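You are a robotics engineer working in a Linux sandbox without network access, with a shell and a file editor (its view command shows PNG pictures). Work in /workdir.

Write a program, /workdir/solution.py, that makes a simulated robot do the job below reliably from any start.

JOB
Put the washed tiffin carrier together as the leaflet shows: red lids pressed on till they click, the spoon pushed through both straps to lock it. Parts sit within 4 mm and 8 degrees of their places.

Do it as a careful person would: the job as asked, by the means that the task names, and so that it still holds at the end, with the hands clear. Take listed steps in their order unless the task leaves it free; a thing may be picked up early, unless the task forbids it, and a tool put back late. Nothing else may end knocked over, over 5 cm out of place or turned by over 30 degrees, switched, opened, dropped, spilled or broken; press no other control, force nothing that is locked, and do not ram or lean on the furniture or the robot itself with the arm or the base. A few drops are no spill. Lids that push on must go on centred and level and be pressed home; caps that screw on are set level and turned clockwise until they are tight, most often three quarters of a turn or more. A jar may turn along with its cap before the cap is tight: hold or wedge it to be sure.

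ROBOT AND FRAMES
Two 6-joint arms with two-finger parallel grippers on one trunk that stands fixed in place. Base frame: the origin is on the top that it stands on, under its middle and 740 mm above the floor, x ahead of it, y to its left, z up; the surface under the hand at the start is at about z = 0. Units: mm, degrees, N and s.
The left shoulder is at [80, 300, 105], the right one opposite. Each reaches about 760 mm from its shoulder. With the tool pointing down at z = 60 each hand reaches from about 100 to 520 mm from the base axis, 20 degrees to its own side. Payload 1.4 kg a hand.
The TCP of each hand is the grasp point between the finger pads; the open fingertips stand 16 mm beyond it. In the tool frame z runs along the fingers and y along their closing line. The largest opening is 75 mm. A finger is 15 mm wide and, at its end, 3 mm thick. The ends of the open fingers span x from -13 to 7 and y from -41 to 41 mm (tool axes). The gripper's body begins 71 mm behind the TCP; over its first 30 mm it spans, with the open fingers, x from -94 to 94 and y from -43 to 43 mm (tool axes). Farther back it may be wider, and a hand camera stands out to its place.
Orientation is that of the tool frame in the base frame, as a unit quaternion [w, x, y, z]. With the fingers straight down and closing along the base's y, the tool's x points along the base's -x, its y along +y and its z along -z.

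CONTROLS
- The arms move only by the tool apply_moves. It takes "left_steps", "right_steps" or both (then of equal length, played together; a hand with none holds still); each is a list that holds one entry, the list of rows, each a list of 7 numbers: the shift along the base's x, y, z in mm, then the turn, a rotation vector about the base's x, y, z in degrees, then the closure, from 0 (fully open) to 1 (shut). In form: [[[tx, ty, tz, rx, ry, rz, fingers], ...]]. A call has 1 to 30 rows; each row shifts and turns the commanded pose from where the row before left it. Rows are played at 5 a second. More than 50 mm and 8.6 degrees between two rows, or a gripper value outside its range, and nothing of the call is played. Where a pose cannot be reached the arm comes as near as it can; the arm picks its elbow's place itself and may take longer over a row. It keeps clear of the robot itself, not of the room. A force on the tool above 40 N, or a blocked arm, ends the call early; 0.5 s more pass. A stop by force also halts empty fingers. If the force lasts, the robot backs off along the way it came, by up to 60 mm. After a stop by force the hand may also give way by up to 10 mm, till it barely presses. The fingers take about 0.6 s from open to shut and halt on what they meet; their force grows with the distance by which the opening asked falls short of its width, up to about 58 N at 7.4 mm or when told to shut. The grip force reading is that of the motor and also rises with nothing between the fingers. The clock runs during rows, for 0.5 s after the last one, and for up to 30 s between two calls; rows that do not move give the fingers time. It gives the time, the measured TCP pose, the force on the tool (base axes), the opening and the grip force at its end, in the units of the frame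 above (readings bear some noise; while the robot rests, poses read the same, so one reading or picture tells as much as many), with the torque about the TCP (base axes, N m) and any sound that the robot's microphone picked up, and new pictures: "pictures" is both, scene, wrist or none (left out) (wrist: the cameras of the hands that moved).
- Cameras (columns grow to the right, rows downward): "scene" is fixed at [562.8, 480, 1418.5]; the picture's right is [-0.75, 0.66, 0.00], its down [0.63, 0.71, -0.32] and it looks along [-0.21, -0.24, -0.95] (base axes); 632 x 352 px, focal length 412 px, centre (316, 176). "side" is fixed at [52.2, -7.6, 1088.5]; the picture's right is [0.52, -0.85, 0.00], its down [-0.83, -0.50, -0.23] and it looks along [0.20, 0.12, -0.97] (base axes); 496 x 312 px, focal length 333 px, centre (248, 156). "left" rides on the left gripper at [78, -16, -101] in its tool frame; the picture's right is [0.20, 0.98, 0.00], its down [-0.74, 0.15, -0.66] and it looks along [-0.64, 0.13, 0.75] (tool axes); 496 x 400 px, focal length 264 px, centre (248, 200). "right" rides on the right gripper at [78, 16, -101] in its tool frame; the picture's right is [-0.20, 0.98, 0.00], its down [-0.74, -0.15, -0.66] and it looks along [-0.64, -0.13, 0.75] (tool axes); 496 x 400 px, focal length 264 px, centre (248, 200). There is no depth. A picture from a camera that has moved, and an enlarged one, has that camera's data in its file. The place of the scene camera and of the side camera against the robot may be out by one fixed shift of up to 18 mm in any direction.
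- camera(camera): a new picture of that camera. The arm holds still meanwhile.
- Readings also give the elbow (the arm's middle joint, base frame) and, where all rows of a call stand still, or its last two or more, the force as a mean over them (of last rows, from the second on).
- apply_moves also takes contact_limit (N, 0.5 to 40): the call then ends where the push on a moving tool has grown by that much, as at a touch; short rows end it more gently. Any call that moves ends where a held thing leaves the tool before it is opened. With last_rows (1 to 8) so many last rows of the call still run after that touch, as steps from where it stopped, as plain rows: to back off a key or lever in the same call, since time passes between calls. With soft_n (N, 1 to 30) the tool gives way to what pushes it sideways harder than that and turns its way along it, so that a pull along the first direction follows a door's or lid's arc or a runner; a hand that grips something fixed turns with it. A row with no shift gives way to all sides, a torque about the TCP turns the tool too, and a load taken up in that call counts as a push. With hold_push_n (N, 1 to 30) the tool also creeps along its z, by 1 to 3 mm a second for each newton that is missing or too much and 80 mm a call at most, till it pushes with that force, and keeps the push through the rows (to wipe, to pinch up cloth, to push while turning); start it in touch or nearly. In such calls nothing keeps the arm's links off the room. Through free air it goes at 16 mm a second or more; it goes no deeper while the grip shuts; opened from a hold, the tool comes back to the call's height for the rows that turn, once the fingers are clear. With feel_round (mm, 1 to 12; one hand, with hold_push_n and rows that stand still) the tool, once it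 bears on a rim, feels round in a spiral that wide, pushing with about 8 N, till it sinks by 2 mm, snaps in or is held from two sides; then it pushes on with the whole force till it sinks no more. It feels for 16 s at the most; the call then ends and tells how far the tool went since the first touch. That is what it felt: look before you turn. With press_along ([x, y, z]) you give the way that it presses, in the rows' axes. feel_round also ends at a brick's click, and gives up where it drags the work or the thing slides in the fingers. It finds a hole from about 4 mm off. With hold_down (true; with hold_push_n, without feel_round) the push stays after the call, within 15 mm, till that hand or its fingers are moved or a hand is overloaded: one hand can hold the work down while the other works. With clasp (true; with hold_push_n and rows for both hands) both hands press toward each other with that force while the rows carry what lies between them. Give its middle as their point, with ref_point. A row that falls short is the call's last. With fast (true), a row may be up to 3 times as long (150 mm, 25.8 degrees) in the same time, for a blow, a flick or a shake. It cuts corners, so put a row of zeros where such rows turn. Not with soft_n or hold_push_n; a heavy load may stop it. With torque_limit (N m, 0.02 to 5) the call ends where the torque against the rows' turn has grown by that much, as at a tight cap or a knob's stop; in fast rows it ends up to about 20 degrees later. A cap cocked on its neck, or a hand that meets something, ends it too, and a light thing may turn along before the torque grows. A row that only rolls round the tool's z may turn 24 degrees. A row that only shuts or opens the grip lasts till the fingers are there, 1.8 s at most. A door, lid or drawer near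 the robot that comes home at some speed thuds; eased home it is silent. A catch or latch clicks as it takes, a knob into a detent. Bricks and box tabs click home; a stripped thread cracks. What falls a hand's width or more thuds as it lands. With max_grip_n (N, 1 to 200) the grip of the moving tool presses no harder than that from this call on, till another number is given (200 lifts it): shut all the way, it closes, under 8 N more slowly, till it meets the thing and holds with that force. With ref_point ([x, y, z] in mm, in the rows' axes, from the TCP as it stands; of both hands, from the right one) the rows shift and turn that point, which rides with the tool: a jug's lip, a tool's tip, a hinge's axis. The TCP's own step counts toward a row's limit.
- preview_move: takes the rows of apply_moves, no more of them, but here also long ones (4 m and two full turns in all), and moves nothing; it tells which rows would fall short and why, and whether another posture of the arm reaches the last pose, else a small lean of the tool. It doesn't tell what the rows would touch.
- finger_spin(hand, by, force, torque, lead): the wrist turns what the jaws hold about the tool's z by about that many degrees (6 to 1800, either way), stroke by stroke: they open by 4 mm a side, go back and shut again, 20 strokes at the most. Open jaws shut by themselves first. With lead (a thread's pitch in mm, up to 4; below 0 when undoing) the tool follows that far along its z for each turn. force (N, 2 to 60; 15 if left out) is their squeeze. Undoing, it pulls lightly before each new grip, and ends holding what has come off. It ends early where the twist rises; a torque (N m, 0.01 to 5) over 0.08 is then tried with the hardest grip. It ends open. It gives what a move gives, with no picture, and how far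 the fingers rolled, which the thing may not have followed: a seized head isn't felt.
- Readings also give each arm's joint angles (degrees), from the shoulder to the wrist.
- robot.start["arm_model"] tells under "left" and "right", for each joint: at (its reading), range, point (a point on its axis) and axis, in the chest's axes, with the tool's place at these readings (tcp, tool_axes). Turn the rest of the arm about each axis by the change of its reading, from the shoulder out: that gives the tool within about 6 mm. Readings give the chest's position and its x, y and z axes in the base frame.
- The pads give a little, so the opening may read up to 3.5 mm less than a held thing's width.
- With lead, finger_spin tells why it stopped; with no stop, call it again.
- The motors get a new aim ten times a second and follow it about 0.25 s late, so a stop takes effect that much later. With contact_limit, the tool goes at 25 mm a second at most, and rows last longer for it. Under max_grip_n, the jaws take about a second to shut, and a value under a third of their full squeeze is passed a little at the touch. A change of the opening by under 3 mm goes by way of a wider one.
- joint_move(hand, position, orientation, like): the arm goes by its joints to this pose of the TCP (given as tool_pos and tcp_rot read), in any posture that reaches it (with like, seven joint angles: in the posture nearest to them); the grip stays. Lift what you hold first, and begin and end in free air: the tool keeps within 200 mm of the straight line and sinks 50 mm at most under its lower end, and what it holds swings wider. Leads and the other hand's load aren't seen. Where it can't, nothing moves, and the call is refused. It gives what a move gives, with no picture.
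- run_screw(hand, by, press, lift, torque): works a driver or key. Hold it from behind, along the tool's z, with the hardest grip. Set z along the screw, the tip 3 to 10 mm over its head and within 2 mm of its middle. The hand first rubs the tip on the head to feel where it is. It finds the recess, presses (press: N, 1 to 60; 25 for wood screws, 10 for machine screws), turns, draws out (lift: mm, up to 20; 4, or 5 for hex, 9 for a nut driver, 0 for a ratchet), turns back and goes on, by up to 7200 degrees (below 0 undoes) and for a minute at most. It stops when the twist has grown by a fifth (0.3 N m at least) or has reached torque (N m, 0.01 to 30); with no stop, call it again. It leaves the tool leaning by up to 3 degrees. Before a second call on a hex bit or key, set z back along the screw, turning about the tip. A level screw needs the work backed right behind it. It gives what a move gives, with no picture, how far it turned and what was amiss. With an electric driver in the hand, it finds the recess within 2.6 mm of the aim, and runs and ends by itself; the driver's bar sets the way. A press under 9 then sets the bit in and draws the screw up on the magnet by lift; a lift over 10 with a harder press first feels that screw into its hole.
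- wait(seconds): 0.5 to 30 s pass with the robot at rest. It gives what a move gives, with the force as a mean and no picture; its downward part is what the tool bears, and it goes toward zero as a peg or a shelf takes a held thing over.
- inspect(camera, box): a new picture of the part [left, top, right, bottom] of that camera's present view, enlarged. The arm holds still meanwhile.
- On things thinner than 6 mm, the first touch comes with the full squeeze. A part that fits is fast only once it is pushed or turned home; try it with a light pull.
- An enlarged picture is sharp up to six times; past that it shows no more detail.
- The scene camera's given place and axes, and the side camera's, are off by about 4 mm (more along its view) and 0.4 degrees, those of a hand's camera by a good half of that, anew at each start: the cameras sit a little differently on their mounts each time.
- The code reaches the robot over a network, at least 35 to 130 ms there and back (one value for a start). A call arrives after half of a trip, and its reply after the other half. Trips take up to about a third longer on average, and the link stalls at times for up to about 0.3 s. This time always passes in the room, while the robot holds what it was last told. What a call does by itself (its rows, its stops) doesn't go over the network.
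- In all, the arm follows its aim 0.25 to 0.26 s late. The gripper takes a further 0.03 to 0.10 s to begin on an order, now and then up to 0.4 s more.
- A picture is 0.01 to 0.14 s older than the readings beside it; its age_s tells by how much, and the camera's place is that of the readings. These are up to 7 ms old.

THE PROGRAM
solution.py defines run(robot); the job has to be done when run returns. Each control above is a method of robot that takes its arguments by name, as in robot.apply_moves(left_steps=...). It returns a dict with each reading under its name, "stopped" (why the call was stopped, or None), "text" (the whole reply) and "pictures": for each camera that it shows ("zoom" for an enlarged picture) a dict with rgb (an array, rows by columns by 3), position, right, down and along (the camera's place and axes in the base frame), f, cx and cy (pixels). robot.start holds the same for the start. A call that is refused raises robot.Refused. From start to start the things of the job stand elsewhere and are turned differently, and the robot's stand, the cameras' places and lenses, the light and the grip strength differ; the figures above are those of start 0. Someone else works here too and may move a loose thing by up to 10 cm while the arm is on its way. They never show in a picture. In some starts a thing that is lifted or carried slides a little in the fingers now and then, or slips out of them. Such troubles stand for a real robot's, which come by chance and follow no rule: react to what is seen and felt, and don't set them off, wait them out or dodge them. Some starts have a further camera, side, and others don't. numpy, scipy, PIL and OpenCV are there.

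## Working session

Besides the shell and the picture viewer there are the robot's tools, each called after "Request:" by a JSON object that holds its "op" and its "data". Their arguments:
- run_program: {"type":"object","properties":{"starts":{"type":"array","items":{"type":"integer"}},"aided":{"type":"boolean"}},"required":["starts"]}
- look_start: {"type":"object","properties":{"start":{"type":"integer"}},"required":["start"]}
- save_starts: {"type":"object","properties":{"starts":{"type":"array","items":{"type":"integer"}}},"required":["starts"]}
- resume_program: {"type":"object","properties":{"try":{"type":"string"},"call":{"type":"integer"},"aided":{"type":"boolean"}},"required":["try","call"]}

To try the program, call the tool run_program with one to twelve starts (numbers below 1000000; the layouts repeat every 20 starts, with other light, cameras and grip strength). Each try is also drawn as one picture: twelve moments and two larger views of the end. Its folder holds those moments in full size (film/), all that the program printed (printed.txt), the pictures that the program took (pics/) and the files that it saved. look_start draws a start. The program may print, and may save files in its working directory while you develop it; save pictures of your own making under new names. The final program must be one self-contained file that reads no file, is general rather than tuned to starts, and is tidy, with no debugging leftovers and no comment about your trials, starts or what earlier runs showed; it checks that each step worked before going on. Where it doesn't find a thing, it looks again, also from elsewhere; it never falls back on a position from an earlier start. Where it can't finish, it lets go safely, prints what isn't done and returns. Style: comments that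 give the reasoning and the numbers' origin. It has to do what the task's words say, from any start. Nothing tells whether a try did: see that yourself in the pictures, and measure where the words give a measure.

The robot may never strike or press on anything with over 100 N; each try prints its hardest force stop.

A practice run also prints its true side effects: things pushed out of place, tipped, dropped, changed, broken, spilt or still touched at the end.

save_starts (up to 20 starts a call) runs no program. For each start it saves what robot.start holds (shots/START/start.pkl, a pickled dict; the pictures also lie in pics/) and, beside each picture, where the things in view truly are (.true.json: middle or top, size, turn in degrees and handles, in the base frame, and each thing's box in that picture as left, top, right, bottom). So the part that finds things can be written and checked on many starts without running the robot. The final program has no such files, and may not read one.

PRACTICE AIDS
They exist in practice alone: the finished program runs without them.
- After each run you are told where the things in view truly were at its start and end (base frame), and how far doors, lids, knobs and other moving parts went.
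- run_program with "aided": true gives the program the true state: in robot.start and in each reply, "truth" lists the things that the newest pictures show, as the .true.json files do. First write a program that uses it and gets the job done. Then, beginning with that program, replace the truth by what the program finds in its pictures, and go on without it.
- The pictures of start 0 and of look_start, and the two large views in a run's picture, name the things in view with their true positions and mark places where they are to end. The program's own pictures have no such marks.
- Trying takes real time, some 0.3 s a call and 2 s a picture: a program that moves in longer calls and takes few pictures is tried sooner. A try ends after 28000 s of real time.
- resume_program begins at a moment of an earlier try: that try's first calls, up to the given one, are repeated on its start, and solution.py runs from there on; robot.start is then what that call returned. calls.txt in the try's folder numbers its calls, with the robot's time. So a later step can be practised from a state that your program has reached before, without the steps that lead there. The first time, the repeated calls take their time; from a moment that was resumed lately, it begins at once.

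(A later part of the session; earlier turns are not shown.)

```bash
cd /workdir && cat src/d_planning0.py src/z_debug.py hz.py lg.sh
```

```text
# ======================================================================================
# Keeping clear: the arm as balls, the room as solids, and ways between them
# ======================================================================================

FINGERS = {side: finger_shape(side) for side in BOTH}
PALMS = {side: palm_shape(side) for side in BOTH}
# The fingertips go into tight places and are covered finely, the rest more loosely.
FINGER_BALLS = np.vstack([balls_round(solid, slack) for solid, slack in zip(FINGERS[1].solids, (1.6, 3.5, 7.0))])
PALM_BALLS = {side: np.vstack([balls_round(solid, 7.0) for solid in PALMS[side].solids]) for side in BOTH}
MM_PER_DEGREE = np.array([8.0, 8.0, 7.0, 4.5, 3.2, 2.5])  # how far each joint swings the far end of the hand
CLEAR = 30.0  # clearances are worked out up to this
ROOMY = 24.0  # with this much the arm may go at full pace
AMPLE = 8.0  # close to the parts, more clearance than this is no better
HOPELESS = -3.0  # the balls stand out of the hand by 2 to 7 mm, so a slight overlap need not be a touch


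def link_rods(side, joints):
    """End points and radii of upper arm, elbow, forearm, wrist link and the motor of joint 5.

    The forearm is set off by 60 mm, and that motor stands out by 100 mm along its axis.
    """
    shoulder, elbow, knuckle, wrist, _ = arm_points(side, joints)
    axis = unit(np.cross(UP, (wrist - arm_foot(side)) * [1, 1, 0]))
    along, bend = unit(knuckle - elbow), np.radians(ELBOW_STRAIGHT)
    bump = elbow + 60 * (np.sin(bend) * along + np.cos(bend) * np.cross(along, axis))
    motor = wrist + 72 * np.cross(unit(wrist - knuckle), axis)
    return [(shoulder, elbow, 46.0), (elbow, bump, 55.0), (bump, knuckle, 40.0), (knuckle, wrist, 42.0), (wrist, motor, 43.0)]


class Obstacles:
    """Solids in the base frame, sorted out by their bounds before any exact distance is taken."""

    def __init__(self, solids):
        self.solids = list(solids)
        self.low, self.high = np.array([solid.bounds for solid in self.solids]).transpose(1, 0, 2)

    def clearance(self, middles, radii):
        """For each of several sets of balls, the least gap to anything."""
        gaps = np.full(middles.shape[:2], CLEAR)
        reach = radii + CLEAR
        low, high = (middles - reach[:, None]).transpose(2, 0, 1), (middles + reach[:, None]).transpose(2, 0, 1)
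        near = ((low.min(axis=2).T[:, None] < self.high) & (high.max(axis=2).T[:, None] > self.low)).all(axis=2)
        for index in np.flatnonzero(near.any(axis=0)):
            sets = np.flatnonzero(near[:, index])
            close = np.ones((len(sets), len(radii)), bool)
            for axis in range(3):
                close &= (low[axis, sets] < self.high[index, axis]) & (high[axis, sets] > self.low[index, axis])
            which, ball = np.nonzero(close)
            if len(ball):
                gap = self.solids[index].distance(middles[sets[which], ball]) - radii[ball]
                gaps[sets[which], ball] = np.minimum(gaps[sets[which], ball], gap)
        return gaps.min(axis=1)


class Reach:
    """What one arm can do among obstacles, with a given opening and load (balls in the tool's axes).

    Joint angles are meant as the arm reads them; `offsets` and `mount` turn them into the true pose.
    `shunned` are postures in which the arm has met something that the solids don't show.
    """

    def __init__(self, side, offsets, mount, solids, opening, load=None, shunned=()):
        self.side, self.offsets, self.mount, self.shunned = side, offsets, mount, shunned
        self.obstacles, self.keep_out = Obstacles(solids), Obstacles(KEEP_OUT)
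        fingers = [FINGER_BALLS * (1, s, 1, 1) + (0, s * opening / 2, 0, 0) for s in BOTH]
        self.balls = np.vstack(fingers + [PALM_BALLS[side]] + ([] if load is None else [load]))
        # The wrist motor is always close to the forearm; what sticks out may swing into the own arm.
        self.outer = norm(self.balls[:, :3] - (-44, 0, -166)) > 110

    def joints(self, tools):
        return joints_for(self.side, inverse(self.mount) @ tools) - self.offsets

    def tools(self, joints):
        return self.mount @ tool_pose(self.side, joints + self.offsets)

    def room(self, joints):
        return np.minimum(joint_room(joints), joint_room(joints + self.offsets))

    def clearance(self, joints):
        """The least gap (mm) between arm, hand or load and anything else, for a stack of postures."""
        return np.concatenate([self._clearance(joints[k:k + 100]) for k in range(0, len(joints), 100)] + [[]])

    def _clearance(self, joints):
        hand = carry(self.tools(joints), self.balls[:, :3])
        gap = self.obstacles.clearance(hand, self.balls[:, 3])
        rods = link_rods(self.side, joints + self.offsets)
        shares = [np.linspace(0.45, 1, 5), np.array([1.0]), np.linspace(0.15, 1, 7), np.array([1.0]), np.array([0.5, 1.0])]
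        links = np.concatenate([a[:, None] + share[:, None] * (b - a)[:, None]
                                for (a, b, _), share in zip(rods, shares)], axis=1)
        radii = np.concatenate([[rod[2]] * len(share) for rod, share in zip(rods, shares)])
        gap = np.minimum(gap, self.obstacles.clearance(carry(self.mount, links), radii))
        as_read = np.concatenate([carry(tool_pose(self.side, joints), self.balls[::2, :3]), links], axis=1)
        gap = np.minimum(gap, self.keep_out.clearance(as_read, np.append(self.balls[::2, 3], radii)))
        outer, sizes = hand[:, self.outer][:, ::3], self.balls[self.outer, 3][::3]
        for (a, b, radius), spare in ((rods[0], 15), (rods[2], -10)):
            own = segment_gap(outer, a[:, None], b[:, None]) - sizes - radius - spare
            gap = np.minimum(gap, own.min(axis=1))
        for posture in self.shunned:
            gap = np.minimum(gap, norm((joints - posture) * MM_PER_DEGREE) / 2.5 - 2)
        # Near joint 1's axis a small step of the wrist would swing the whole arm round.
        return np.minimum(gap, norm((rods[3][1] - arm_foot(self.side))[:, :2]) - 70)

    def ease(self, tools):
        """For rows of tool poses: the least clearance along each row, less a toll near the joints' limits.

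        An elbow that is nearly straight has to swing far for a small step, which makes the hand unsteady.
        Where the hand has met something before, it had better come from quite another side.
        """
        joints = self.joints(tools)
        room, bend = self.room(joints).min(axis=1), joints[..., 2].min(axis=1) - JOINT_LOW[2]
        gaps = np.where(room > 1, 1.5 * AMPLE, -np.inf)
        for k in range(tools.shape[1]):
            alive = gaps > HOPELESS
            gaps[alive] = np.minimum(gaps[alive], self.clearance(joints[alive, k]))
        tolls = np.maximum(3.5 * (4.5 - room), (22 - bend) / 3).clip(0)
        for posture in self.shunned:
            steps = inverse(self.tools(posture)) @ tools[:, 0]
            tolls += AMPLE * (norm(steps[:, :3, 3]) < 70) * np.exp(-(norm(rotation_vector(steps)) / 35) ** 2)
        return np.where(gaps > HOPELESS, gaps - tolls, -np.inf)

    def lead(self, start):
        """Postures that lead out of a tight place, along the straight line of the tool with most room."""
        if self.clearance(start[None])[0] >= ROOMY:
            return [start]
        ways = unit([way for way in itertools.product((-1, 0, 1), (-1, 0, 1), (0, 1)) if any(way)])
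        tool = self.tools(start)
        flat = upright(0, 0, 0, yaw_of(tool))[:3, :3]
        joints = self.joints(np.array([[shifted(tool, flat @ way * far) for far in range(10, 170, 10)] for way in ways]))
        gaps = np.full(joints.shape[:2], -np.inf)
        within = self.room(joints) > 1
        gaps[within] = self.clearance(joints[within])
        least = np.minimum.accumulate(gaps, axis=1)
        worths = np.minimum(least, 12) + np.minimum(gaps, ROOMY + 2) / 2 - np.arange(gaps.shape[1]) / 20
        way, far = np.unravel_index(np.argmax(worths), worths.shape)
        if not np.isfinite(worths[way, far]):
            return [start]
        return [start, *joints[way, far % 7:far + 1:7]]

    def route(self, start, goal):
        """Postures that lead from start to goal in straight joint moves, or None."""
        ends = self.clearance(np.array([start, goal]))
        if self.clearance(np.linspace(start, goal, int(norm((goal - start) * MM_PER_DEGREE) / 10) + 3)).min() >= min(ends.min(), ROOMY) - 1 > 8:
            return [start, goal]
        first, last = self.lead(start), self.lead(goal)
        middle = self.way(first[-1], last[-1], ROOMY) or self.way(first[-1], last[-1], 10.0)
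        return middle and first[:-1] + middle + last[-2::-1]

    def way(self, start, goal, margin):
        """Postures that lead from start to goal with a margin, or None.

        Two trees of free moves grow toward each other. Next to its ends, which may lie in tight
        places, the way needs only as much room as these have.
        """
        ends = np.array([start, goal])
        tight = self.clearance(ends)
        tight = np.minimum(0.8 * tight, tight - 1)

        def free_part(a, b):
            """How much of the move from a to b is free (0 to 1)."""
            shares = np.linspace(0, 1, int(norm((b - a) * MM_PER_DEGREE) / 14) + 2)[1:]
            for first in range(0, len(shares), 24):
                joints = a + shares[first:first + 24, None] * (b - a)
                needed = (tight + 0.1 * norm((joints[:, None] - ends) * MM_PER_DEGREE)).min(axis=1)
                blocked = np.flatnonzero(self.clearance(joints) < np.minimum(needed, margin))
                if len(blocked):
                    return shares[first + blocked[0] - 1] if first + blocked[0] else 0.0
            return 1.0

        def grow(tree, aim):
            branch = min(tree, key=lambda chain: norm((chain[-1] - aim) * MM_PER_DEGREE))
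            share = free_part(branch[-1], aim)
            if share > 0:
                tree.append(branch + [branch[-1] + (share if share == 1 else 0.8 * share) * (aim - branch[-1])])
            return share

        rng = np.random.default_rng(0)
        trees, aim = ([[start]], [[goal]]), goal
        for attempt in range(600):
            first, second = trees[attempt % 2], trees[1 - attempt % 2]
            if grow(first, aim) > 0 and grow(second, first[-1][-1]) == 1:
                chain = trees[0][-1] + trees[1][-1][-2::-1]
                break
            spread = rng.choice([60, 150, 300]) / MM_PER_DEGREE
            aim = second[rng.integers(len(second))][-1] + rng.normal(size=6) * spread
            aim = np.clip(aim, JOINT_LOW + 2 + np.abs(self.offsets), JOINT_HIGH - 2 - np.abs(self.offsets))
        else:
            return None
        for _ in range(12 if len(chain) > 2 else 0):  # cut corners
            (i, j), (u, v) = np.sort(rng.choice(len(chain) - 1, 2, replace=False)), rng.random(2)
            a, b = chain[i] + u * (chain[i + 1] - chain[i]), chain[j] + v * (chain[j + 1] - chain[j])
            if free_part(a, b) == 1:
                chain = chain[:i + 1] + [a, b] + chain[j + 1:]
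        short, at = [chain[0]], 0
        while at < len(chain) - 1:
            at = next(k for k in range(len(chain) - 1, at, -1) if k == at + 1 or free_part(chain[at], chain[k]) == 1)
            short.append(chain[at])
        return short

# ---------------- development only ----------------
import resource, pickle, time, sys, traceback
np.set_printoptions(suppress=True, linewidth=200, precision=2)
LOG = open('log.txt', 'w'); STATE = dict(n=0, t=0.0, pic=0)
def say(*a): print(f"[{STATE['n']} {STATE['t']:.0f}s]", *a, file=LOG, flush=True)
class Spy:
    def __init__(s, r): s.r = r; s.start = r.start; s.Refused = r.Refused; s.truth = r.start.get('truth')
    def __getattr__(s, name):
        def call(**k):
            STATE['n'] += 1; reply = getattr(s.r, name)(**k); STATE['t'] = reply.get('time_s', STATE['t'])
            if reply.get('truth'): s.truth = reply['truth']
            odd = {a: b for a, b in reply.items() if b is not None and not (a.startswith(('left_', 'right_', 'chest')) or a in ('text', 'time_s', 'pictures', 'truth') or 'joints allow' in a or 'times; it' in a or a in ('taken', 'head pan, tilt', 'stops so far'))}
            if odd: say('  reply', str(odd)[:300])
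            return reply
        return call
_snap = Cell.snap
def snap(self, name, box=None):
    p = _snap(self, name, box); p.n = STATE['n']; p.name = name; STATE['pic'] += 1; p.pic = STATE['pic']; return p
Cell.snap = snap
_see = Cell.see
def see(self, picture, camera, part, *a, **k):
    guess = self.belief.relative(part, camera)[0]; doubt = self.belief.doubt(part, camera); blockers = self.blockers(camera, part); before = part.local
    t = time.process_time(); global fit_pose; fits = []; plain = fit_pose
    def spy(*a, **k): f = plain(*a, **k); fits.append(f); return f
    fit_pose = spy
    try: fit = _see(self, picture, camera, part, *a, **k)
    finally: fit_pose = plain
    f = fit or max((f for f in fits if f), key=lambda f: f.score, default=None); n = getattr(picture, 'n', 0)
    say(f"  see {n} {part.kind.name}:", 'OK' if fit else 'NO', *[f and f"{f.support:.2f}/{f.surprise:.0f}/{f.count}" for f in fits], f and step_between(guess, f.in_camera).round(1), 'sd', np.sqrt(np.diag(doubt))[:3].round(1))
    STATE.setdefault('sees', []).append(dict(n=n, pic=getattr(picture, 'pic', 0), cam=getattr(picture, 'name', None), joints={a.name: a.joints for a in self.arms}, part=self.parts.index(part) if part in self.parts else -1, pose=part.pose, info=f and f.information, kind=part.kind.name, guess=guess, doubt=doubt, found=f and f.in_camera, ok=bool(fit), f=picture.f, centre=picture.centre, blockers=[(describe(s), T) for s, T in blockers], guessed=Outline(picture, part.shape, guess, blockers).pixels.astype(np.float32), pixels=f and Outline(picture, part.shape, f.in_camera, blockers).pixels.astype(np.float32), matched=f and f.matched))
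    with open('sees.pkl', 'ab') as out: pickle.dump(STATE['sees'].pop(), out)
    return fit
Cell.see = see
def shapes_by_name():
    d = {k: v.shape for k, v in globals().items() if isinstance(v, Kind)}
    d.update({f'F{s}': FINGERS[s] for s in BOTH}); d.update({f'P{s}': PALMS[s] for s in BOTH}); d['RAIL'] = RAIL; return d
def describe(s):
    if isinstance(s, Placed): return next((k for k, v in shapes_by_name().items() if v is s.inner), None), s.frame
    return ('rod', s.a, s.b, s.radius) if isinstance(s, Rod) else (None, None)
_glide = Cell.glide
def glide(self, arm, tool, point=(0, 0, 0), *a, **k):
    r = _glide(self, arm, tool, point, *a, **k); s, t = arm.miss(tool, point)
    say(f"    glide {arm.name[0]} z={carry(tool, point)[2]:.1f} miss", s.round(1), round(norm(t), 1), 'F', arm.force.round(0), r or ''); return r
Cell.glide = glide
def show_truth(cell, part):
    for x in cell.robot.truth or ():
        if norm(np.array(x['centre'][:2]) - part.place[:2]) < 12 and abs(x['foot_top_z'][0] - part.place[2]) < 8: say('   truth', x['name'], x['centre'], x['yaw'], x['tilt'], x['foot_top_z'], 'belief', part.place, round(yaw_of(part.pose), 1))
def traced(cls, name):
    plain = getattr(cls, name)
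    def call(self, arm, *a, **k):
        save_state(self)
        say(name.upper(), arm.name, getattr(getattr(a[0], 'kind', None), 'name', '') if a else ''); part = arm.held
        r = plain(self, arm, *a, **k)
        if name == 'place': show_truth(self, part)
        if name == 'pick': say('   width', arm.width)
        return r
    setattr(cls, name, call)
for _n in ('pick', 'place'): traced(Handling, _n)
def save_state(cell):
    with open(f'state_{STATE["n"]:04d}.pkl', 'wb') as out: pickle.dump(dump(cell), out)
def dump(cell):
    nodes = cell.belief.nodes; ix = lambda n: None if n is None else nodes.index(n)
    return dict(cov=cell.belief.covariance, nodes=[(type(n).__name__, getattr(getattr(n, 'kind', None), 'name', None), ix(n.parent), n.local, getattr(n, 'errors', None), getattr(n, 'home', None)) for n in nodes],
                parts=[ix(p) for p in cell.parts], trays=[ix(p) for p in cell.trays], missing=[ix(p) for p in cell.missing], room=cell.room.local,
                arms=[(a.aim, a.sag, a.opening, ix(a.held)) for a in cell.arms], joints=[a.joints for a in cell.arms], widths=[a.width for a in cell.arms],
                confirmed=[ix(p) for p in cell.parts if p.confirmed], lenses={k: (v.f, v.centre, v.frame, v.rgb.shape) for k, v in cell.lenses.items()})
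def restore(cell, d):
    kinds = {v.name: v for v in globals().values() if isinstance(v, Kind)}; nodes = cell.belief.nodes
    while len(nodes) > sum(n[1] is None for n in d['nodes']): nodes.pop(); cell.posts.pop('side'); cell.lenses.pop('side')
    while len(nodes) < len(d['nodes']) and d['nodes'][len(nodes)][1] is None: cell.posts['side'] = cell.belief.add(Node(None, np.eye(4)), *np.zeros(6))
    n = nodes[-1].slot.stop; cell.belief.covariance = cell.belief.covariance[:n, :n]
    cell.everything = [cell.belief.add(Part(kinds[k], None, np.eye(4)), *np.zeros(6)) for _, k, *_ in d['nodes'][len(nodes):]]
    for n, (_, _, parent, local, errors, home) in zip(nodes, d['nodes']):
        if errors is not None: n.errors, n.home = errors, home; n.set_joints(n.joints)
        else: n.parent, n.local = None if parent is None else nodes[parent], local
    cell.belief.covariance = d['cov']; cell.parts, cell.trays, cell.missing = ([nodes[k] for k in d[key]] for key in ('parts', 'trays', 'missing')); cell.room = Part(ROOM, cell.trays[0], d['room'])
    for a, (aim, sag, opening, held) in zip(cell.arms, d['arms']): a.aim, a.sag, a.opening, a.held = aim, sag, opening, None if held is None else nodes[held]
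    for a, q, w in zip(cell.arms, d.get('joints', ()), d.get('widths', ())): a.links.set_joints(q); a.width = w
    for k in d.get('confirmed', d['parts']): nodes[k].confirmed = True
    for k, (f, c, T, shape) in d.get('lenses', {}).items(): cell.lenses[k] = Picture(dict(rgb=np.zeros(shape, np.uint8), f=f, cx=c[0] + .5, cy=c[1] + .5, position=T[:3, 3], right=T[:3, 0], down=T[:3, 1], along=T[:3, 2]))
_put = Job.put
def put(self, seat):
    for part in self.parts if STATE.get('resumed') else ():
        if part.kind is seat.kind and part.parent is seat.base and norm(part.place - seat.pose[:3, 3]) < 18: seat.part = part; return part
    save_state(self); say('PUT', seat.kind.name, 'cpu', round(time.process_time()), 'MB', resource.getrusage(0).ru_maxrss // 1024); return _put(self, seat)
Job.put = put
def resumed(robot, run, call):
    class Start:
        start = pickle.load(open(f'/workdir/shots/{int(run.split("start")[1]) % 20}/start.pkl', 'rb'))
    cell = Job(Start); restore(cell, pickle.load(open(f'/workdir/runs/{run}/state_{call:04d}.pkl', 'rb')))
    cell.robot = Spy(robot); STATE.update(n=call, resumed=True)
    return cell, next(p for p in cell.parts if p.kind is FRAME)
# offline harness: from hz import *; cell = load('017_start0', 435)
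import glob, pickle, os
_cwd = os.getcwd(); os.makedirs('/workdir/tmp/h', exist_ok=True); os.chdir('/workdir/tmp/h')
exec(''.join(open(f).read() for f in sorted(glob.glob('/workdir/src/[a-z]_*.py'))), globals())
os.chdir(_cwd)
def say(*a): print(*a)
class Fake:
    Refused = Exception; truth = None
    def __init__(s, n): s.start = pickle.load(open(f'/workdir/shots/{n % 20}/start.pkl', 'rb'))
def load(run, call, keep=False):
    cell = Job(Fake(int(run.split('start')[1])))
    restore(cell, pickle.load(open(f'/workdir/runs/{run}/state_{call:04d}.pkl', 'rb')))
    if not keep:
        for a in cell.arms: a.links.set_joints(REST)
    return cell
def part_of(cell, kind, k=0): return [p for p in cell.parts if p.kind is kind][k]
def sees(run):
    f = open(f'/workdir/runs/{run}/sees.pkl', 'rb'); R = []
    while True:
        try: R.append(pickle.load(f))
        except EOFError: return R
def goto(cell, run, n, R={}):
    """set the arms as at picture n; returns picture, arm"""
    R[run] = R.get(run) or sees(run); r = next(r for r in R[run] if r['n'] == n)
    files = [p for p in sorted(glob.glob(f'/workdir/runs/{run}/pics/*.png'), key=lambda p: int(os.path.basename(p).split('_')[0])) if not os.path.basename(p).startswith('000')]
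    for a in cell.arms:
        moved = norm((r['joints'][a.name] - a.joints) * MM_PER_DEGREE)
        if moved > 1.5: a.links.set_joints(r["joints"][a.name]); cell.belief.fade(a.tool, np.exp(-(moved + 20) / 300), WOBBLE * np.interp(180 - lean_of(a.links.pose), (35, 60), (1, 3.5)))
        a.links.set_joints(r['joints'][a.name])
    p = Picture(dict(rgb=cv2.imread(files[r['pic'] - 1])[..., ::-1], f=r['f'], cx=r['centre'][0] + .5, cy=r['centre'][1] + .5, position=(0, 0, 0), right=(1, 0, 0), down=(0, 1, 0), along=(0, 0, 1))); p.n = n
    return p, next(a for a in cell.arms if a.name == r['cam'])
def draw(cell, p, arm, parts, box=None, s=4, g=1.0):
    x0, y0, x1, y1 = box or (0, 0, p.width, p.height)
    im = cv2.resize(p.rgb[y0:y1, x0:x1, ::-1], None, fx=s, fy=s, interpolation=cv2.INTER_CUBIC); im = (255 * (im / 255.) ** g).astype(np.uint8)
    for k, part in enumerate(parts):
        for q in Outline(p, part.shape, cell.belief.relative(part, arm.camera)[0], cell.blockers(arm.camera, part)).pixels:
            cv2.circle(im, tuple((((q + .5 - (x0, y0)) * s - .5) * 16).round().astype(int).tolist()), 14, [(0, 255, 0), (255, 128, 0), (0, 0, 255), (255, 0, 255), (0, 255, 255)][k % 5], -1, cv2.LINE_AA, 4)
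    return im
def show(ims, c=2):
    from mont import mont
    if os.path.exists('/workdir/tmp/a.png'): os.remove('/workdir/tmp/a.png')
    mont('/workdir/tmp/a.png', ims, min(c, len(ims)))
#!/bin/bash
# lg.sh run [from call] [to call] : compact log
d=$(ls -d /workdir/runs/$1* | head -1)
awk -v a=${2:-0} -v b=${3:-99999} '{n=substr($1,2)+0; if ($1 ~ /^\[/ && n>=a && n<=b) print}' $d/log.txt | sed -E -e 's/  */ /g' -e 's/\[ /[/g' -e 's/ \]/]/g' -e 's/^\[([0-9]*) [0-9]*s\]/\1/' -e 's/(\.[0-9]{2})[0-9]{3,}/\1/g' | cut -c1-${W:-170}
```

```bash
cd /workdir && grep -nE "TROUBLE|move |fetch|way " runs/030_start62/log.txt | sed -n 1,60p | cut -c1-220
```

```text
49:[37 74s] fetch two-well tin left lack 0.0 seat [11.2  10.32] [289.63 491.86   4.  ] tilt 36.0 [-7.03 58.52 48.06]
66:[57 105s]    way 0 0 10.79891523255213
68:[60 109s]    way 0 0 10.747819774607162
117:[111 162s] fetch pot left lack 0.0 seat [3.25 2.01] [237.11 120.23   0.15] tilt 38.00000000000003 [-5.54  0.   32.92]
135:[131 186s]    way 22 0 4.2111795177053075
138:[134 190s]    way 22 0 4.115796337926152
167:[160 219s] fetch pot left lack 0.0 seat [ 2.65 -4.62] [484.42 187.53   0.14] tilt 0.0 [ 0. -0. 32.]
186:[182 247s]    way 14 0 3.547143709211486
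190:[185 256s]    way 14 0 3.55773808256025
216:[206 281s] fetch red lid left lack 0.0 seat [ 0.79 -2.33] [ 325.71 -168.47    4.  ] tilt 38.0 [-5.06  2.25 19.42]
231:[223 305s]    way 24 0 1.7793294450484858
236:[227 314s]    way 24 0 1.879714123456706
262:[250 341s] fetch red lid left lack 0.0 seat [ 0.85 -3.08] [107.81  78.53  -0.  ] tilt 20.00000000000003 [-2.06  2.29 19.93]
278:[269 370s]    way 27 0 1.29085369393726
284:[272 374s]    way 27 0 1.3764629086273579
313:[297 405s] fetch deep tin left lack 0.0 seat [11.2   7.73] [450.49 331.72   4.03] tilt 35.99999999999994 [-19.04  55.78  57.06]
332:[319 436s]    way 0 0 12.0
337:[322 441s]    way 0 0 12.0
382:[368 492s] fetch long divider left lack inf seat [0.44 -inf] [ 498.03 -179.54    4.  ] tilt 0.0 [-30.   0.  34.]
383:[368 492s] move long divider right 0.0 [170. 120.   0.] 0.0 0
401:[389 520s]    way 0 0 12.0
417:[412 550s] fetch long divider left lack 0.0 seat [0.44 -inf] [170.29 121.39  -0.09] tilt 15.999999999999972 [-20.48   0.    35.31]
420:[417 564s] TROUBLE the long divider isn't where it was
424:[427 573s] fetch long divider left lack 0.0 seat [0.44 -inf] [178.5   92.93  -0.  ] tilt 15.999999999999972 [-20.48   0.    35.31]
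432:[437 589s] TROUBLE the long divider isn't where it was
436:[447 600s] fetch long divider left lack 0.0 seat [0.45 -inf] [137.05  90.3   -0.  ] tilt 15.999999999999972 [20.48 -0.   35.31]
439:[451 610s] TROUBLE the long divider isn't where it was
443:[461 620s] fetch long divider left lack 0.21294573843457087 seat [0.45 -inf] [138.94  90.22  -0.  ] tilt 6.999999999999915 [31.1  -0.   34.73]
451:[471 636s] TROUBLE the long divider isn't where it was
455:[481 647s] fetch long divider left lack 0.16092827305217938 seat [0.43 -inf] [140.63  91.51  -0.  ] tilt 6.999999999999915 [31.1  -0.   34.73]
463:[491 663s] TROUBLE the long divider isn't where it was
467:[501 674s] fetch long divider left lack 0.1096112424797947 seat [0.41 -inf] [140.71  92.14  -0.  ] tilt 6.999999999999915 [31.1  -0.   34.73]
470:[505 684s] TROUBLE the long divider isn't where it was
474:[515 695s] fetch long divider left lack 0.10966328540152503 seat [0.41 -inf] [141.07  92.1   -0.  ] tilt 6.999999999999915 [31.1  -0.   34.73]
486:[529 714s] TROUBLE the long divider isn't where it was
490:[539 725s] fetch long divider left lack 0.05930201148107017 seat [0.39 -inf] [144.13  92.46  -0.  ] tilt 6.999999999999915 [31.1  -0.   34.73]
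493:[543 735s] TROUBLE the long divider isn't where it was
```

```bash
cd /workdir && W=150 ./lg.sh 030_start62 368 430; sed -n '/^ *40[0-9]\|^ *41[0-9]/p' runs/030_start62/calls.txt | cut -c1-200 | head -30
```

```text
368 see 368 deep tin: OK 0.81/9/419 0.83/1/420 [2.7 -0.6 0.9 0.1 -0.7 0.6] sd [1.2 1.2 0.8]
368 after True [0.18 1.08 0.34 0.53]
368 PUT long divider cpu 49 MB 248
368 fetch long divider left lack inf seat [0.44 -inf] [498.03 -179.54 4.] tilt 0.0 [-30. 0. 34.]
368 move long divider right 0.0 [170. 120. 0.] 0.0 0
368 PICK right long divider
373 see 373 long divider: OK 0.86/4/155 [-3.2 0.8 -1.7 -0.2 0.1 0.2] sd [2.2 2.5 1.7]
374 glide r z=99.3 miss [0.1 0. 0.4] 0.4 F [8. 4. 1.] 
375 glide r z=85.2 miss [0.4 -0.1 1.4] 0.3 F [9. 2. 2.] 
376 glide r z=71.2 miss [0.8 -0.4 0.3] 0.1 F [8. 3. 2.] 
377 glide r z=57.1 miss [-0.9 0.1 -0.8] 0.3 F [4. 2. 2.] 
379 see 379 long divider: OK 0.93/1/166 [1.1 -0.2 -0.2 -0. -0.1 -0.1] sd [1.6 0.8 1.5]
380 glide r z=57.1 miss [0.3 0.2 0.3] 0.3 F [-1. -0. -2.] 
381 glide r z=42.3 miss [-1.2 0. -2.9] 0.4 F [-1. -0. 2.] 
382 glide r z=39.3 miss [-1. 0.1 -1.8] 0.3 F [2. 0. 2.] 
383 glide r z=39.3 miss [1.8 0.5 1.9] 0.3 F [-1. -1. -0.] 
384 glide r z=39.3 miss [0.2 1. 1.1] 0.3 F [-3. -1. -2.] 
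386 glide r z=67.8 miss [-3.1 -2.4 0.8] 0.8 F [1. 1. -2.] 
387 glide r z=97.8 miss [-2.2 -0.6 -0.2] 0.5 F [-8. -1. -2.] 
387 width 2.0
387 PLACE right long divider
389 see 389 long divider: OK 0.95/1/101 [1.3 -0.5 -0.2 -0.1 -0.7 0.1] sd [2. 0.6 1.4]
389 way 0 0 12.0
393 see 393 long divider: OK 0.96/1/101 [0.5 -0.1 -0.1 -0.1 -0.1 0.1] sd [0.9 0.2 1.1]
394 glide r z=60.0 miss [0.4 0.2 0.2] 0.2 F [2. 9. 2.] 
395 glide r z=42.0 miss [1.8 1.7 0.6] 0.3 F [2. 7. 1.] 
396 glide r z=24.0 miss [0.3 -1.2 -0.7] 0.5 F [-1. 1. 1.] 
397 glide r z=6.0 miss [0.4 0.2 -0.3] 0.4 F [0. -0. 2.] 
399 see 399 long divider: OK 0.96/0/101 [0.1 0. -0.1 0. 0.1 0.1] sd [0.8 0.2 1.]
400 glide r z=4.0 miss [-0.2 -1.4 -1.1] 0.6 F [-1. -8. -1.] 
401 glide r z=2.0 miss [-0.5 -0.4 -0.5] 0.4 F [-1. -5. -1.] 
402 glide r z=-0.0 miss [-0.2 1.2 -0.3] 0.4 F [1. 4. 5.] 
403 glide r z=-2.0 miss [1.1 0.7 -1.7] 0.3 F [-1. -8. -0.] 
404 glide r z=-4.0 miss [0.1 0.9 -3.6] 0.4 F [-2. -3. 5.] 
409 glide r z=62.6 miss [0.4 -1.6 -1.4] 0.5 F [0. -1. -2.] 
410 glide r z=92.6 miss [0.2 -1.6 -0.4] 0.6 F [-0. -4. -2.] 
412 see 412 long divider: OK 0.47/11/182 0.67/1/221 [0.4 1.8 -0.1 -5.2 -2.9 -0.] sd [3.2 3.2 1.4]
412 after True [-0.09 1.72 5.95 0.11]
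412 fetch long divider left lack 0.0 seat [0.44 -inf] [170.29 121.39 -0.09] tilt 15.99 [-20.48 0. 35.31]
412 PICK left long divider
417 see 417 long divider: NO 0.41/5/213 0.42/1/212 [4.5 2.2 0.6 0.4 3.3 0.7] sd [3.3 1.5 3.9]
417 TROUBLE the long divider isn't where it was
419 glide l z=114.8 miss [-0.1 0.2 0.1] 0.4 F [0. 0. -2.] 
420 glide l z=134.8 miss [0.4 -0.4 -0.2] 0.1 F [1. 2. -3.] 
427 found long divider [178. 93. -0.] 0 0.57
427 fetch long divider left lack 0.0 seat [0.44 -inf] [178.5 92.93 -0.] tilt 15.99 [-20.48 0. 35.31]
427 PICK left long divider
400 538.5 s apply_moves
401 539.4 s apply_moves
402 540.2 s apply_moves
403 541.1 s apply_moves
404 541.9 s apply_moves
405 542.8 s apply_moves
406 543.8 s apply_moves
407 545.0 s wait
408 546.2 s apply_moves
409 547.7 s apply_moves
410 549.1 s apply_moves
411 550.2 s wait
412 550.4 s camera
413 556.5 s apply_moves
414 561.6 s apply_moves
415 562.6 s apply_moves
416 563.7 s wait
417 563.9 s camera
418 565.3 s apply_moves
419 566.6 s apply_moves
```

```bash
cd /workdir && W=150 ./lg.sh 030_start66 365 570 | grep -v "see .* \(frame\|two-well\|red lid\)" | cut -c1-140
```

```text
366 see 366 long divider: OK 0.91/1/188 [0.1 -0.3 -1.2 -0.1 0.1 -0.1] sd [1.1 0.8 1.5]
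367 glide r z=42.3 miss [-0.9 0. -1.5] 0.2 F [3. 0. 2.] 
368 glide r z=39.3 miss [-0.7 -0.1 -0.5] 0.4 F [2. 1. 1.] 
370 glide r z=68.7 miss [-0.7 -0.6 2.7] 0.3 F [1. 0. -2.] 
371 glide r z=98.7 miss [-0.8 -0.2 -1.6] 0.3 F [-9. -2. -3.] 
371 width 2.2
371 PLACE right long divider
373 see 373 long divider: OK 0.96/2/105 [1.2 -0.6 -0.8 -0.3 -0.9 0.2] sd [2. 0.6 1.4]
373 way 1 0 12.0
376 see 376 long divider: OK 0.93/1/105 [0.4 -0.1 -0.1 -0. -0.5 -0.1] sd [1. 0.2 1.1]
377 glide r z=60.0 miss [-0.5 0.3 0.2] 0.7 F [0. -1. -2.] 
378 glide r z=42.0 miss [0.1 0.9 0.4] 0.2 F [1. 1. 2.] 
379 glide r z=24.0 miss [0.1 -0. 0.] 0.2 F [1. 0. 2.] 
380 glide r z=6.0 miss [-0.6 0.6 -0.3] 0.2 F [-0. -0. 2.] 
382 see 382 long divider: OK 0.82/1/105 0.83/0/103 [0.3 -0. -0.2 0. 0. 0.1] sd [0.8 0.2 1.]
383 glide r z=4.0 miss [-0.1 -0.4 -1.] 0.2 F [0. -0. 1.] 
384 glide r z=2.0 miss [0.4 0.3 1.] 0.2 F [2. 3. 1.] 
385 glide r z=-0.0 miss [0. -1.1 0.5] 0.3 F [-1. -2. -2.] 
386 glide r z=-2.0 miss [-0.3 -1.3 -1.3] 0.4 F [2. 2. 7.] 
387 glide r z=-4.0 miss [-0.5 -0.6 -1.5] 0.3 F [-0. -2. 10.] 
392 glide r z=63.7 miss [-1. -0.9 -0.5] 0.3 F [0. 0. -3.] 
393 glide r z=93.7 miss [0.5 -1.1 0.1] 0.4 F [1. -1. -3.] 
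395 see 395 long divider: OK 0.84/1/211 0.84/0/211 [-1.6 -0.8 -0.2 0.2 0.1 -0.4] sd [3.2 3.4 1.3]
395 after True [-0.02 1.52 0.1 0.3]
395 fetch long divider left lack 0.0 seat [-0.26 -inf] [130.64 -79.57 -0.02] tilt 15.99 [20.48 -0. 35.31]
395 PICK left long divider
400 see 400 long divider: OK 0.83/6/215 0.84/0/215 [-2.9 -2.4 0.6 -0. 0. 0.1] sd [1.8 1.8 0.9]
401 glide l z=95.4 miss [-0.4 0.5 0.9] 0.2 F [0. -6. 0.] 
402 glide l z=81.4 miss [0.1 0.5 -2.5] 0.3 F [0. 1. 1.] 
403 glide l z=67.3 miss [-0.3 0.2 -0.9] 0.1 F [0. 1. 0.] 
404 glide l z=53.3 miss [0.3 0.4 -0.2] 0.1 F [-0. 0. 2.] 
406 see 406 long divider: OK 0.86/1/212 [-0.6 -0.2 -0.1 -0. -0. -0.] sd [1. 0.6 0.8]
407 glide l z=53.3 miss [-0.1 -0.1 0.7] 0.1 F [-0. -4. 1.] 
408 glide l z=38.4 miss [-0.3 0.6 -0.8] 0.2 F [0. -0. 2.] 
409 glide l z=35.4 miss [0.2 1. -1.] 0.2 F [-0. 1. 2.] 
410 glide l z=35.4 miss [-0.3 0.4 0.5] 0.1 F [-2. 6. -1.] 
412 glide l z=65.0 miss [-0.5 1.4 1.4] 0.4 F [-1. -0. -3.] 
413 glide l z=95.0 miss [-0.8 1.2 0.5] 0.2 F [-1. 0. -2.] 
413 width 1.8
413 PLACE left long divider
415 see 415 long divider: OK 0.95/2/75 [-2.5 -0.1 0.5 -0.4 1.1 -0.1] sd [1.9 0.6 1.1]
415 way 0 0 0.65
418 see 418 deep tin: OK 0.75/1/447 0.74/1/447 [-0.3 0.2 0.2 -0.1 0.3 0.1] sd [1.2 1.2 0.9]
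418 way 0 0 0.49
419 watch 61 0.53
422 see 422 deep tin: OK 0.77/1/514 0.77/1/514 [0.6 0.1 0.3 0.2 -0.1 0.1] sd [0.9 0.8 0.7]
423 see 423 deep tin: OK 0.72/3/452 0.72/1/447 [-2.3 -1.6 -0.1 0.1 0.4 -0.1] sd [2.1 1.9 1.9]
423 see 423 long divider: OK 0.93/3/179 [1.5 -0.3 -0.2 0. -1.9 0.5] sd [1.2 0.6 1.]
424 glide l z=123.2 miss [-1.6 -0.5 0.6] 0.3 F [4. -2. 1.] 
425 glide l z=101.7 miss [0.7 0.1 -0.9] 0.3 F [5. -1. 2.] 
426 glide l z=80.2 miss [0. 0.5 0.4] 0.1 F [4. -2. 2.] 
428 see 428 deep tin: OK 0.78/1/425 0.77/1/425 [0.1 0.3 0.4 -0. -0.2 0.1] sd [0.6 0.6 0.6]
429 see 429 deep tin: OK 0.72/1/365 0.72/0/364 [-0.2 -0.5 0.1 -0. 0.1 0.] sd [0.7 0.7 0.6]
429 see 429 long divider: OK 0.80/3/156 0.81/3/156 [0.5 0. 0.2 -0.2 -0.1 0.2] sd [0.4 0.4 0.4]
430 glide l z=80.3 miss [-0.8 0.8 -0.5] 0.3 F [-3. 0. -2.] 
431 glide l z=80.3 miss [0.5 -0.8 0.3] 0.1 F [5. -1. 2.] 
432 glide l z=80.3 miss [0.3 -0.8 0.4] 0.2 F [-3. 1. -2.] 
433 glide l z=80.3 miss [0.3 -0.8 0.3] 0.2 F [-2. 0. -2.] 
434 glide l z=80.3 miss [-0. -0.1 -0.6] 0.2 F [-3. 2. -3.] 
435 glide l z=79.2 miss [0.6 0. -0.7] 0.1 F [2. -1. 2.] 
436 glide l z=78.1 miss [-0.7 -0. -0.9] 0.1 F [-5. 2. -2.] 
437 glide l z=77.1 miss [-1.1 0.4 -0.8] 0.1 F [2. -1. 2.] 
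438 glide l z=76.0 miss [-1. 0.6 -1.2] 0.2 F [4. -1. 6.] 
439 glide l z=74.9 miss [-0.8 0.8 -2.] 0.4 F [3. -1. 9.] 
441 see 441 deep tin: OK 0.78/1/422 0.78/0/424 [0. 0.7 -0.1 -0.1 -0. -0.1] sd [0.9 0.9 0.5]
442 see 442 deep tin: OK 0.71/4/359 0.70/1/358 [0.1 -0.3 0.3 -0. 0.1 0.1] sd [0.5 0.5 0.2]
442 see 442 long divider: OK 0.82/6/144 0.81/2/147 [0.6 -0.1 0.7 -0.1 -0.1 0.1] sd [0.4 0.4 0.3]
442 enter 26.0 0 True [26.54 1.46 0.96 0.09] [-0.57 -1.35 26.14 -0.85 -0.45 0.09]
443 glide l z=80.3 miss [-1.8 0.8 -1.5] 0.5 F [-4. 1. -3.] 
445 see 445 deep tin: OK 0.75/1/452 0.75/1/453 [0.1 0.2 0.1 -0. -0.1 0.] sd [0.4 0.4 0.4]
446 see 446 deep tin: OK 0.72/4/365 0.73/1/366 [0. -0.2 0.3 -0. -0. 0.] sd [0.2 0.3 0.2]
446 see 446 long divider: OK 0.82/2/164 0.84/2/165 [-0.1 -0.1 0.3 -0.2 -0.1 0.1] sd [0.3 0.4 0.3]
447 glide l z=80.4 miss [-1.6 0.7 -1.4] 0.4 F [0. 1. 2.] 
448 glide l z=80.4 miss [-1.5 0.6 -1.2] 0.4 F [-0. 1. 1.] 
449 glide l z=80.4 miss [0.9 -0.5 1.2] 0.2 F [2. -1. 1.] 
450 glide l z=80.4 miss [0.7 -0.3 1.] 0.2 F [-4. 2. -2.] 
451 glide l z=80.4 miss [-0.4 -0.1 -0.] 0.3 F [-4. 1. -3.] 
452 glide l z=79.3 miss [-0.1 -0.4 -0.8] 0.1 F [2. 1. 1.] 
453 glide l z=78.2 miss [0.4 -0.1 0.2] 0.2 F [1. 0. 2.] 
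454 glide l z=77.1 miss [-0.1 -0.8 -0.5] 0.3 F [-4. 1. -0.] 
455 glide l z=76.1 miss [0.5 0.4 -1.5] 0.1 F [2. 1. 5.] 
456 glide l z=75.0 miss [0.5 1.5 -1.6] 0.3 F [3. -0. 8.] 
458 see 458 deep tin: OK 0.75/5/400 0.76/1/399 [-1.3 0.7 0.2 -0. -0.2 0.1] sd [0.8 0.8 0.4]
459 see 459 deep tin: OK 0.68/8/358 0.70/7/359 [0.3 -0.3 0.1 -0. -0.4 -0.1] sd [0.8 0.7 0.6]
459 see 459 long divider: OK 0.86/9/120 [-0.9 -0.1 -0.3 -0.1 0.4 0.1] sd [0.3 0.4 0.4]
459 enter 26.0 1 True [24.77 0.76 0.26 0.18] [-0.75 0.13 24.74 -0.26 0.03 0.18]
460 glide l z=80.4 miss [-0.7 2.4 -1.6] 0.7 F [-4. 2. -3.] 
462 see 462 deep tin: OK 0.68/3/420 0.68/4/422 [0.3 -0.2 0.1 -0.1 -0.2 -0.1] sd [0.4 0.4 0.4]
463 see 463 deep tin: OK 0.68/3/368 0.70/1/366 [0.1 -0.2 0.2 -0. -0.1 0.] sd [0.2 0.4 0.2]
463 see 463 long divider: OK 0.87/1/160 [-0.3 -0. 0.1 -0.1 0. 0.] sd [0.3 0.4 0.3]
464 glide l z=80.4 miss [-0.2 0.6 -0.6] 0.2 F [0. 0. 2.] 
465 glide l z=80.4 miss [-0.5 0.1 -0.6] 0.1 F [-1. 1. 1.] 
466 glide l z=80.4 miss [-0.5 0.3 -0.4] 0.1 F [-2. -0. 0.] 
467 glide l z=80.4 miss [0.2 0.4 0.1] 0.2 F [2. 0. 2.] 
468 glide l z=79.3 miss [1.1 -0.7 0.8] 0.4 F [0. -1. 2.] 
469 glide l z=78.3 miss [1.2 -0.5 0.5] 0.4 F [3. -2. 4.] 
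470 glide l z=77.2 miss [1.3 -0.2 -0.4] 0.3 F [3. -1. 4.] 
471 glide l z=76.1 miss [1. -0.3 -1.2] 0.4 F [0. -1. 4.] 
472 glide l z=75.0 miss [1.3 -0.1 -1.8] 0.0 F [3. 0. 11.] 
474 see 474 deep tin: OK 0.72/5/395 0.72/2/395 [1.6 -0.1 -0.6 -0.1 -0.1 -0.1] sd [0.9 0.9 0.5]
475 see 475 deep tin: OK 0.70/2/356 0.72/1/356 [-0.5 -0.1 -0.1 -0.1 0. 0.1] sd [0.4 0.5 0.2]
475 see 475 long divider: OK 0.86/1/123 [0.3 0. 0.2 -0.1 0.1 0.] sd [0.3 0.4 0.3]
475 enter 26.0 2 True [26.32 2.39 0.58 0.13] [-0.86 2.23 25.98 -0.45 -0.37 0.12]
476 glide l z=80.4 miss [0.7 -0.2 1.] 0.2 F [-4. 2. -3.] 
478 see 478 deep tin: OK 0.75/1/410 0.75/1/411 [0.2 -0.1 0.1 -0.1 -0.1 -0.] sd [0.4 0.4 0.4]
479 see 479 deep tin: OK 0.69/2/364 0.69/1/363 [0.1 -0.1 0.1 -0. 0. -0.] sd [0.2 0.3 0.1]
479 see 479 long divider: OK 0.84/1/150 0.83/1/152 [-0.1 0. -0.1 -0.1 0.1 0.] sd [0.3 0.3 0.3]
480 glide l z=80.4 miss [0.9 -0.3 0.1] 0.2 F [-4. 1. -2.] 
481 glide l z=80.4 miss [1.2 0.5 0.1] 0.2 F [-2. 0. 1.] 
482 glide l z=80.4 miss [0.8 0.3 -0.1] 0.2 F [-5. 1. -2.] 
483 glide l z=80.4 miss [-0.9 0.1 1.] 0.3 F [-5. 1. -2.] 
484 glide l z=80.4 miss [-0.8 0.3 0.7] 0.3 F [3. -1. 1.] 
485 glide l z=80.4 miss [0.1 -0. 0.6] 0.2 F [6. -1. 1.] 
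486 glide l z=79.4 miss [0.3 0.3 -0.2] 0.2 F [4. -1. 2.] 
487 glide l z=78.3 miss [0.4 -0.5 -0.3] 0.4 F [3. -2. 1.] 
488 glide l z=77.2 miss [0.8 -0.5 -0.5] 0.3 F [4. -0. 4.] 
489 glide l z=76.1 miss [0.9 -0.1 -0.4] 0.4 F [4. -0. 5.] 
490 glide l z=75.1 miss [0.9 0.2 -1.3] 0.3 F [-2. 1. 4.] 
491 glide l z=74.0 miss [0.6 0. -1.9] 0.3 F [-1. 0. 7.] 
492 glide l z=72.9 miss [1. 0.4 -2.] 0.5 F [-0. 1. 9.] 
494 see 494 deep tin: OK 0.72/7/416 0.73/5/413 [-0.7 0.4 0. -0.2 -0.4 -0.1] sd [0.9 0.9 0.5]
495 see 495 deep tin: OK 0.67/6/361 0.68/6/358 [0. -0.4 0.2 -0.1 -0.3 -0.1] sd [0.8 0.7 0.6]
495 see 495 long divider: OK 0.84/10/122 0.85/2/122 [-0.2 0. 0.5 -0.1 0.8 0.1] sd [0.3 0.4 0.4]
495 enter 26.0 3 True [24.71 0.89 0.87 0.36] [-0.88 -0.08 23.93 -0.12 0.86 0.36]
496 glide l z=80.5 miss [-0.1 0.7 -1.4] 0.4 F [-3. 1. -1.] 
498 see 498 deep tin: OK 0.71/5/414 0.70/3/414 [-0.2 -0.1 0.4 -0.1 -0.2 -0.] sd [0.4 0.4 0.4]
499 see 499 deep tin: OK 0.68/2/365 0.69/1/363 [0.2 -0.1 0.1 -0. -0.1 0.] sd [0.2 0.4 0.2]
499 see 499 long divider: OK 0.84/1/164 0.85/1/164 [0.1 0.1 0.1 -0.1 0.2 0.1] sd [0.3 0.4 0.3]
500 glide l z=80.5 miss [1.4 -0.2 0.4] 0.4 F [2. 0. 2.] 
501 glide l z=80.5 miss [0.6 -0.5 0.3] 0.2 F [-2. 2. -2.] 
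502 glide l z=80.5 miss [-0.2 -0.4 -0.7] 0.2 F [-4. 2. -2.] 
503 glide l z=80.5 miss [0. -0. -0.6] 0.2 F [-2. -0. -0.] 
504 glide l z=79.4 miss [-0.3 -0. 0.2] 0.4 F [-4. 1. -1.] 
505 glide l z=78.4 miss [-0.1 0.2 -0.7] 0.3 F [1. 0. 2.] 
506 glide l z=77.3 miss [0.4 -1.2 0.5] 0.2 F [4. -1. 4.] 
507 glide l z=76.2 miss [0.1 0.3 -0.5] 0.3 F [-4. 2. -1.] 
508 glide l z=75.2 miss [0.4 0.5 -1.2] 0.2 F [4. -0. 6.] 
509 glide l z=74.1 miss [0.3 0.7 -1.] 0.2 F [2. 1. 9.] 
510 glide l z=73.0 miss [0.4 0.4 -0.6] 0.2 F [3. 0. 9.] 
512 see 512 deep tin: OK 0.74/4/411 0.74/4/411 [-0.2 0.5 -0.2 -0.2 -0.3 0.1] sd [0.9 0.9 0.5]
513 see 513 deep tin: OK 0.67/2/357 0.71/1/355 [0.2 -0.2 0. -0. -0.1 0.] sd [0.4 0.5 0.2]
513 see 513 long divider: OK 0.75/16/118 0.85/5/121 [-0.3 -0.2 0.8 0.1 0.8 0.2] sd [0.3 0.4 0.3]
513 enter 26.0 4 False [23.58 0.79 0.79 0.08] [-0.78 -0.08 22.88 -0.19 0.77 -0.08]
514 glide l z=60.5 miss [0.2 -2.1 -1.4] 0.6 F [1. 3. 9.] 
516 see 516 deep tin: OK 0.74/2/359 0.74/1/359 [-0. 0.4 -0. -0.1 -0.1 -0.1] sd [0.4 0.4 0.4]
517 see 517 deep tin: NO 0.61/1/382 0.62/1/381 [0.2 0.1 -0. -0. -0.1 0.6] sd [0.2 0.3 0.1]
517 see 517 long divider: OK 0.19/12/82 0.77/6/112 [-4.9 -1.3 4.6 -0.6 13.8 2.8] sd [0.3 0.3 0.3]
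517 slid [-3.43 0.35 1.27 2.33 13.72 3.03]
518 glide l z=92.7 miss [-2.2 -0.2 1.8] 0.5 F [-5. 1. -3.] 
519 glide l z=108.1 miss [0.1 1.1 1.3] 0.2 F [-4. 2. -3.] 
520 glide l z=123.5 miss [-0.5 -0.4 0.1] 0.4 F [-4. 2. -2.] 
520 TROUBLE the long divider has slid too far in the hand
521 glide l z=167.1 miss [0.4 0.6 0.2] 0.2 F [-5. 2. -2.] 
523 glide r z=214.6 miss [-0.2 -1.2 -0.8] 0.5 F [0. -6. -5.] 
524 glide r z=234.6 miss [-0.6 -0.5 -0.2] 0.5 F [0. -5. -4.] 
524 PLACE left long divider
526 see 526 long divider: OK 0.78/25/31 [-1.1 2.4 1. -1.6 0.6 -1.8] sd [0.7 1.1 0.4]
527 TROUBLE the long divider sits badly in the hand
527 PLACE left long divider
529 see 529 long divider: OK 0.77/2/32 [-0.1 0.4 0.1 -0.3 0.1 -0.3] sd [0.3 0.3 0.3]
529 way 0 0 12.0
532 see 532 long divider: OK 0.77/15/73 1.00/5/68 [-7.9 -0.2 2.8 -1.7 12.5 -1.] sd [0.4 0.2 0.3]
532 slid [0.66 0.16 -2.18 1.85 12.32 -1.91]
533 glide l z=60.0 miss [1.7 1.5 0.] 1.1 F [1. 1. 2.] 
534 glide l z=60.0 miss [-0.4 0.7 -0.8] 0.3 F [0. -0. 1.] 
535 glide l z=42.0 miss [-1. -0.9 0.1] 0.6 F [-0. -0. 2.] 
536 glide l z=24.0 miss [-0. -0.3 0.6] 0.3 F [0. 1. 2.] 
537 glide l z=6.0 miss [-1.6 -3.2 -1.5] 0.8 F [0. 1. 8.] 
539 see 539 long divider: OK 0.91/2/66 [0.1 0. -0.2 -0.1 -0.2 0.3] sd [1.8 0.3 3.4]
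540 glide l z=6.0 miss [-2.5 -2.8 -1.2] 0.9 F [-1. 2. 5.] 
541 glide l z=6.0 miss [-1.4 -2. -1.] 1.1 F [0. 4. 5.] 
542 glide l z=6.0 miss [-1.9 -2.4 -1.3] 0.7 F [-1. -3. 4.] 
543 glide l z=6.0 miss [-1.1 -1.5 -1.2] 0.8 F [2. 2. 6.] 
544 glide l z=6.0 miss [-1.4 -1.6 -0.9] 1.1 F [-0. 4. 5.] 
545 glide l z=6.0 miss [-0.6 -1.6 -0.8] 0.6 F [1. -3. 8.] 
546 glide l z=4.0 miss [-1.2 -1.6 -2.2] 0.5 F [1. -0. 9.] 
547 glide l z=2.0 miss [-1.8 -1.6 -0.8] 0.9 F [2. 1. 9.] 
548 glide l z=0.0 miss [-2.3 -1.8 -1.3] 0.7 F [0. 2. 8.] 
549 glide l z=-2.0 miss [-2. -1.8 -1.] 0.8 F [1. 2. 10.] 
550 glide l z=-4.0 miss [-2.2 -1.7 -2.6] 1.0 F [0. -0. 19.] 
555 glide l z=66.1 miss [-2.4 1.1 -1.5] 0.6 F [-1. -0. -2.] 
556 glide l z=96.1 miss [-0.5 2.3 -0.3] 0.3 F [1. -1. -2.] 
558 see 558 long divider: OK 0.70/2/234 0.74/1/222 [0.6 -0.6 -0.1 0.1 -0. 1.2] sd [2.7 2.6 0.8]
558 after True [-0.02 0.78 0.08 1.17]
558 fetch long divider left lack 1.15 seat [-0.23 -inf] [130.4 79.69 -0.02] tilt 9.99 [31.56 -0. 34.97]
558 PICK left long divider
562 see 562 long divider: NO 0.60/36/171 0.62/36/148 [-10.4 -0.3 0. -1.7 0.1 0.3] sd [2. 0.7 0.8]
562 TROUBLE the long divider isn't where it was
564 glide l z=115.7 miss [-1.7 0.1 0.6] 0.1 F [0. -2. -2.] 
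565 glide l z=135.7 miss [-1.4 1.2 -0.4] 0.2 F [-1. 0. -2.] 
```

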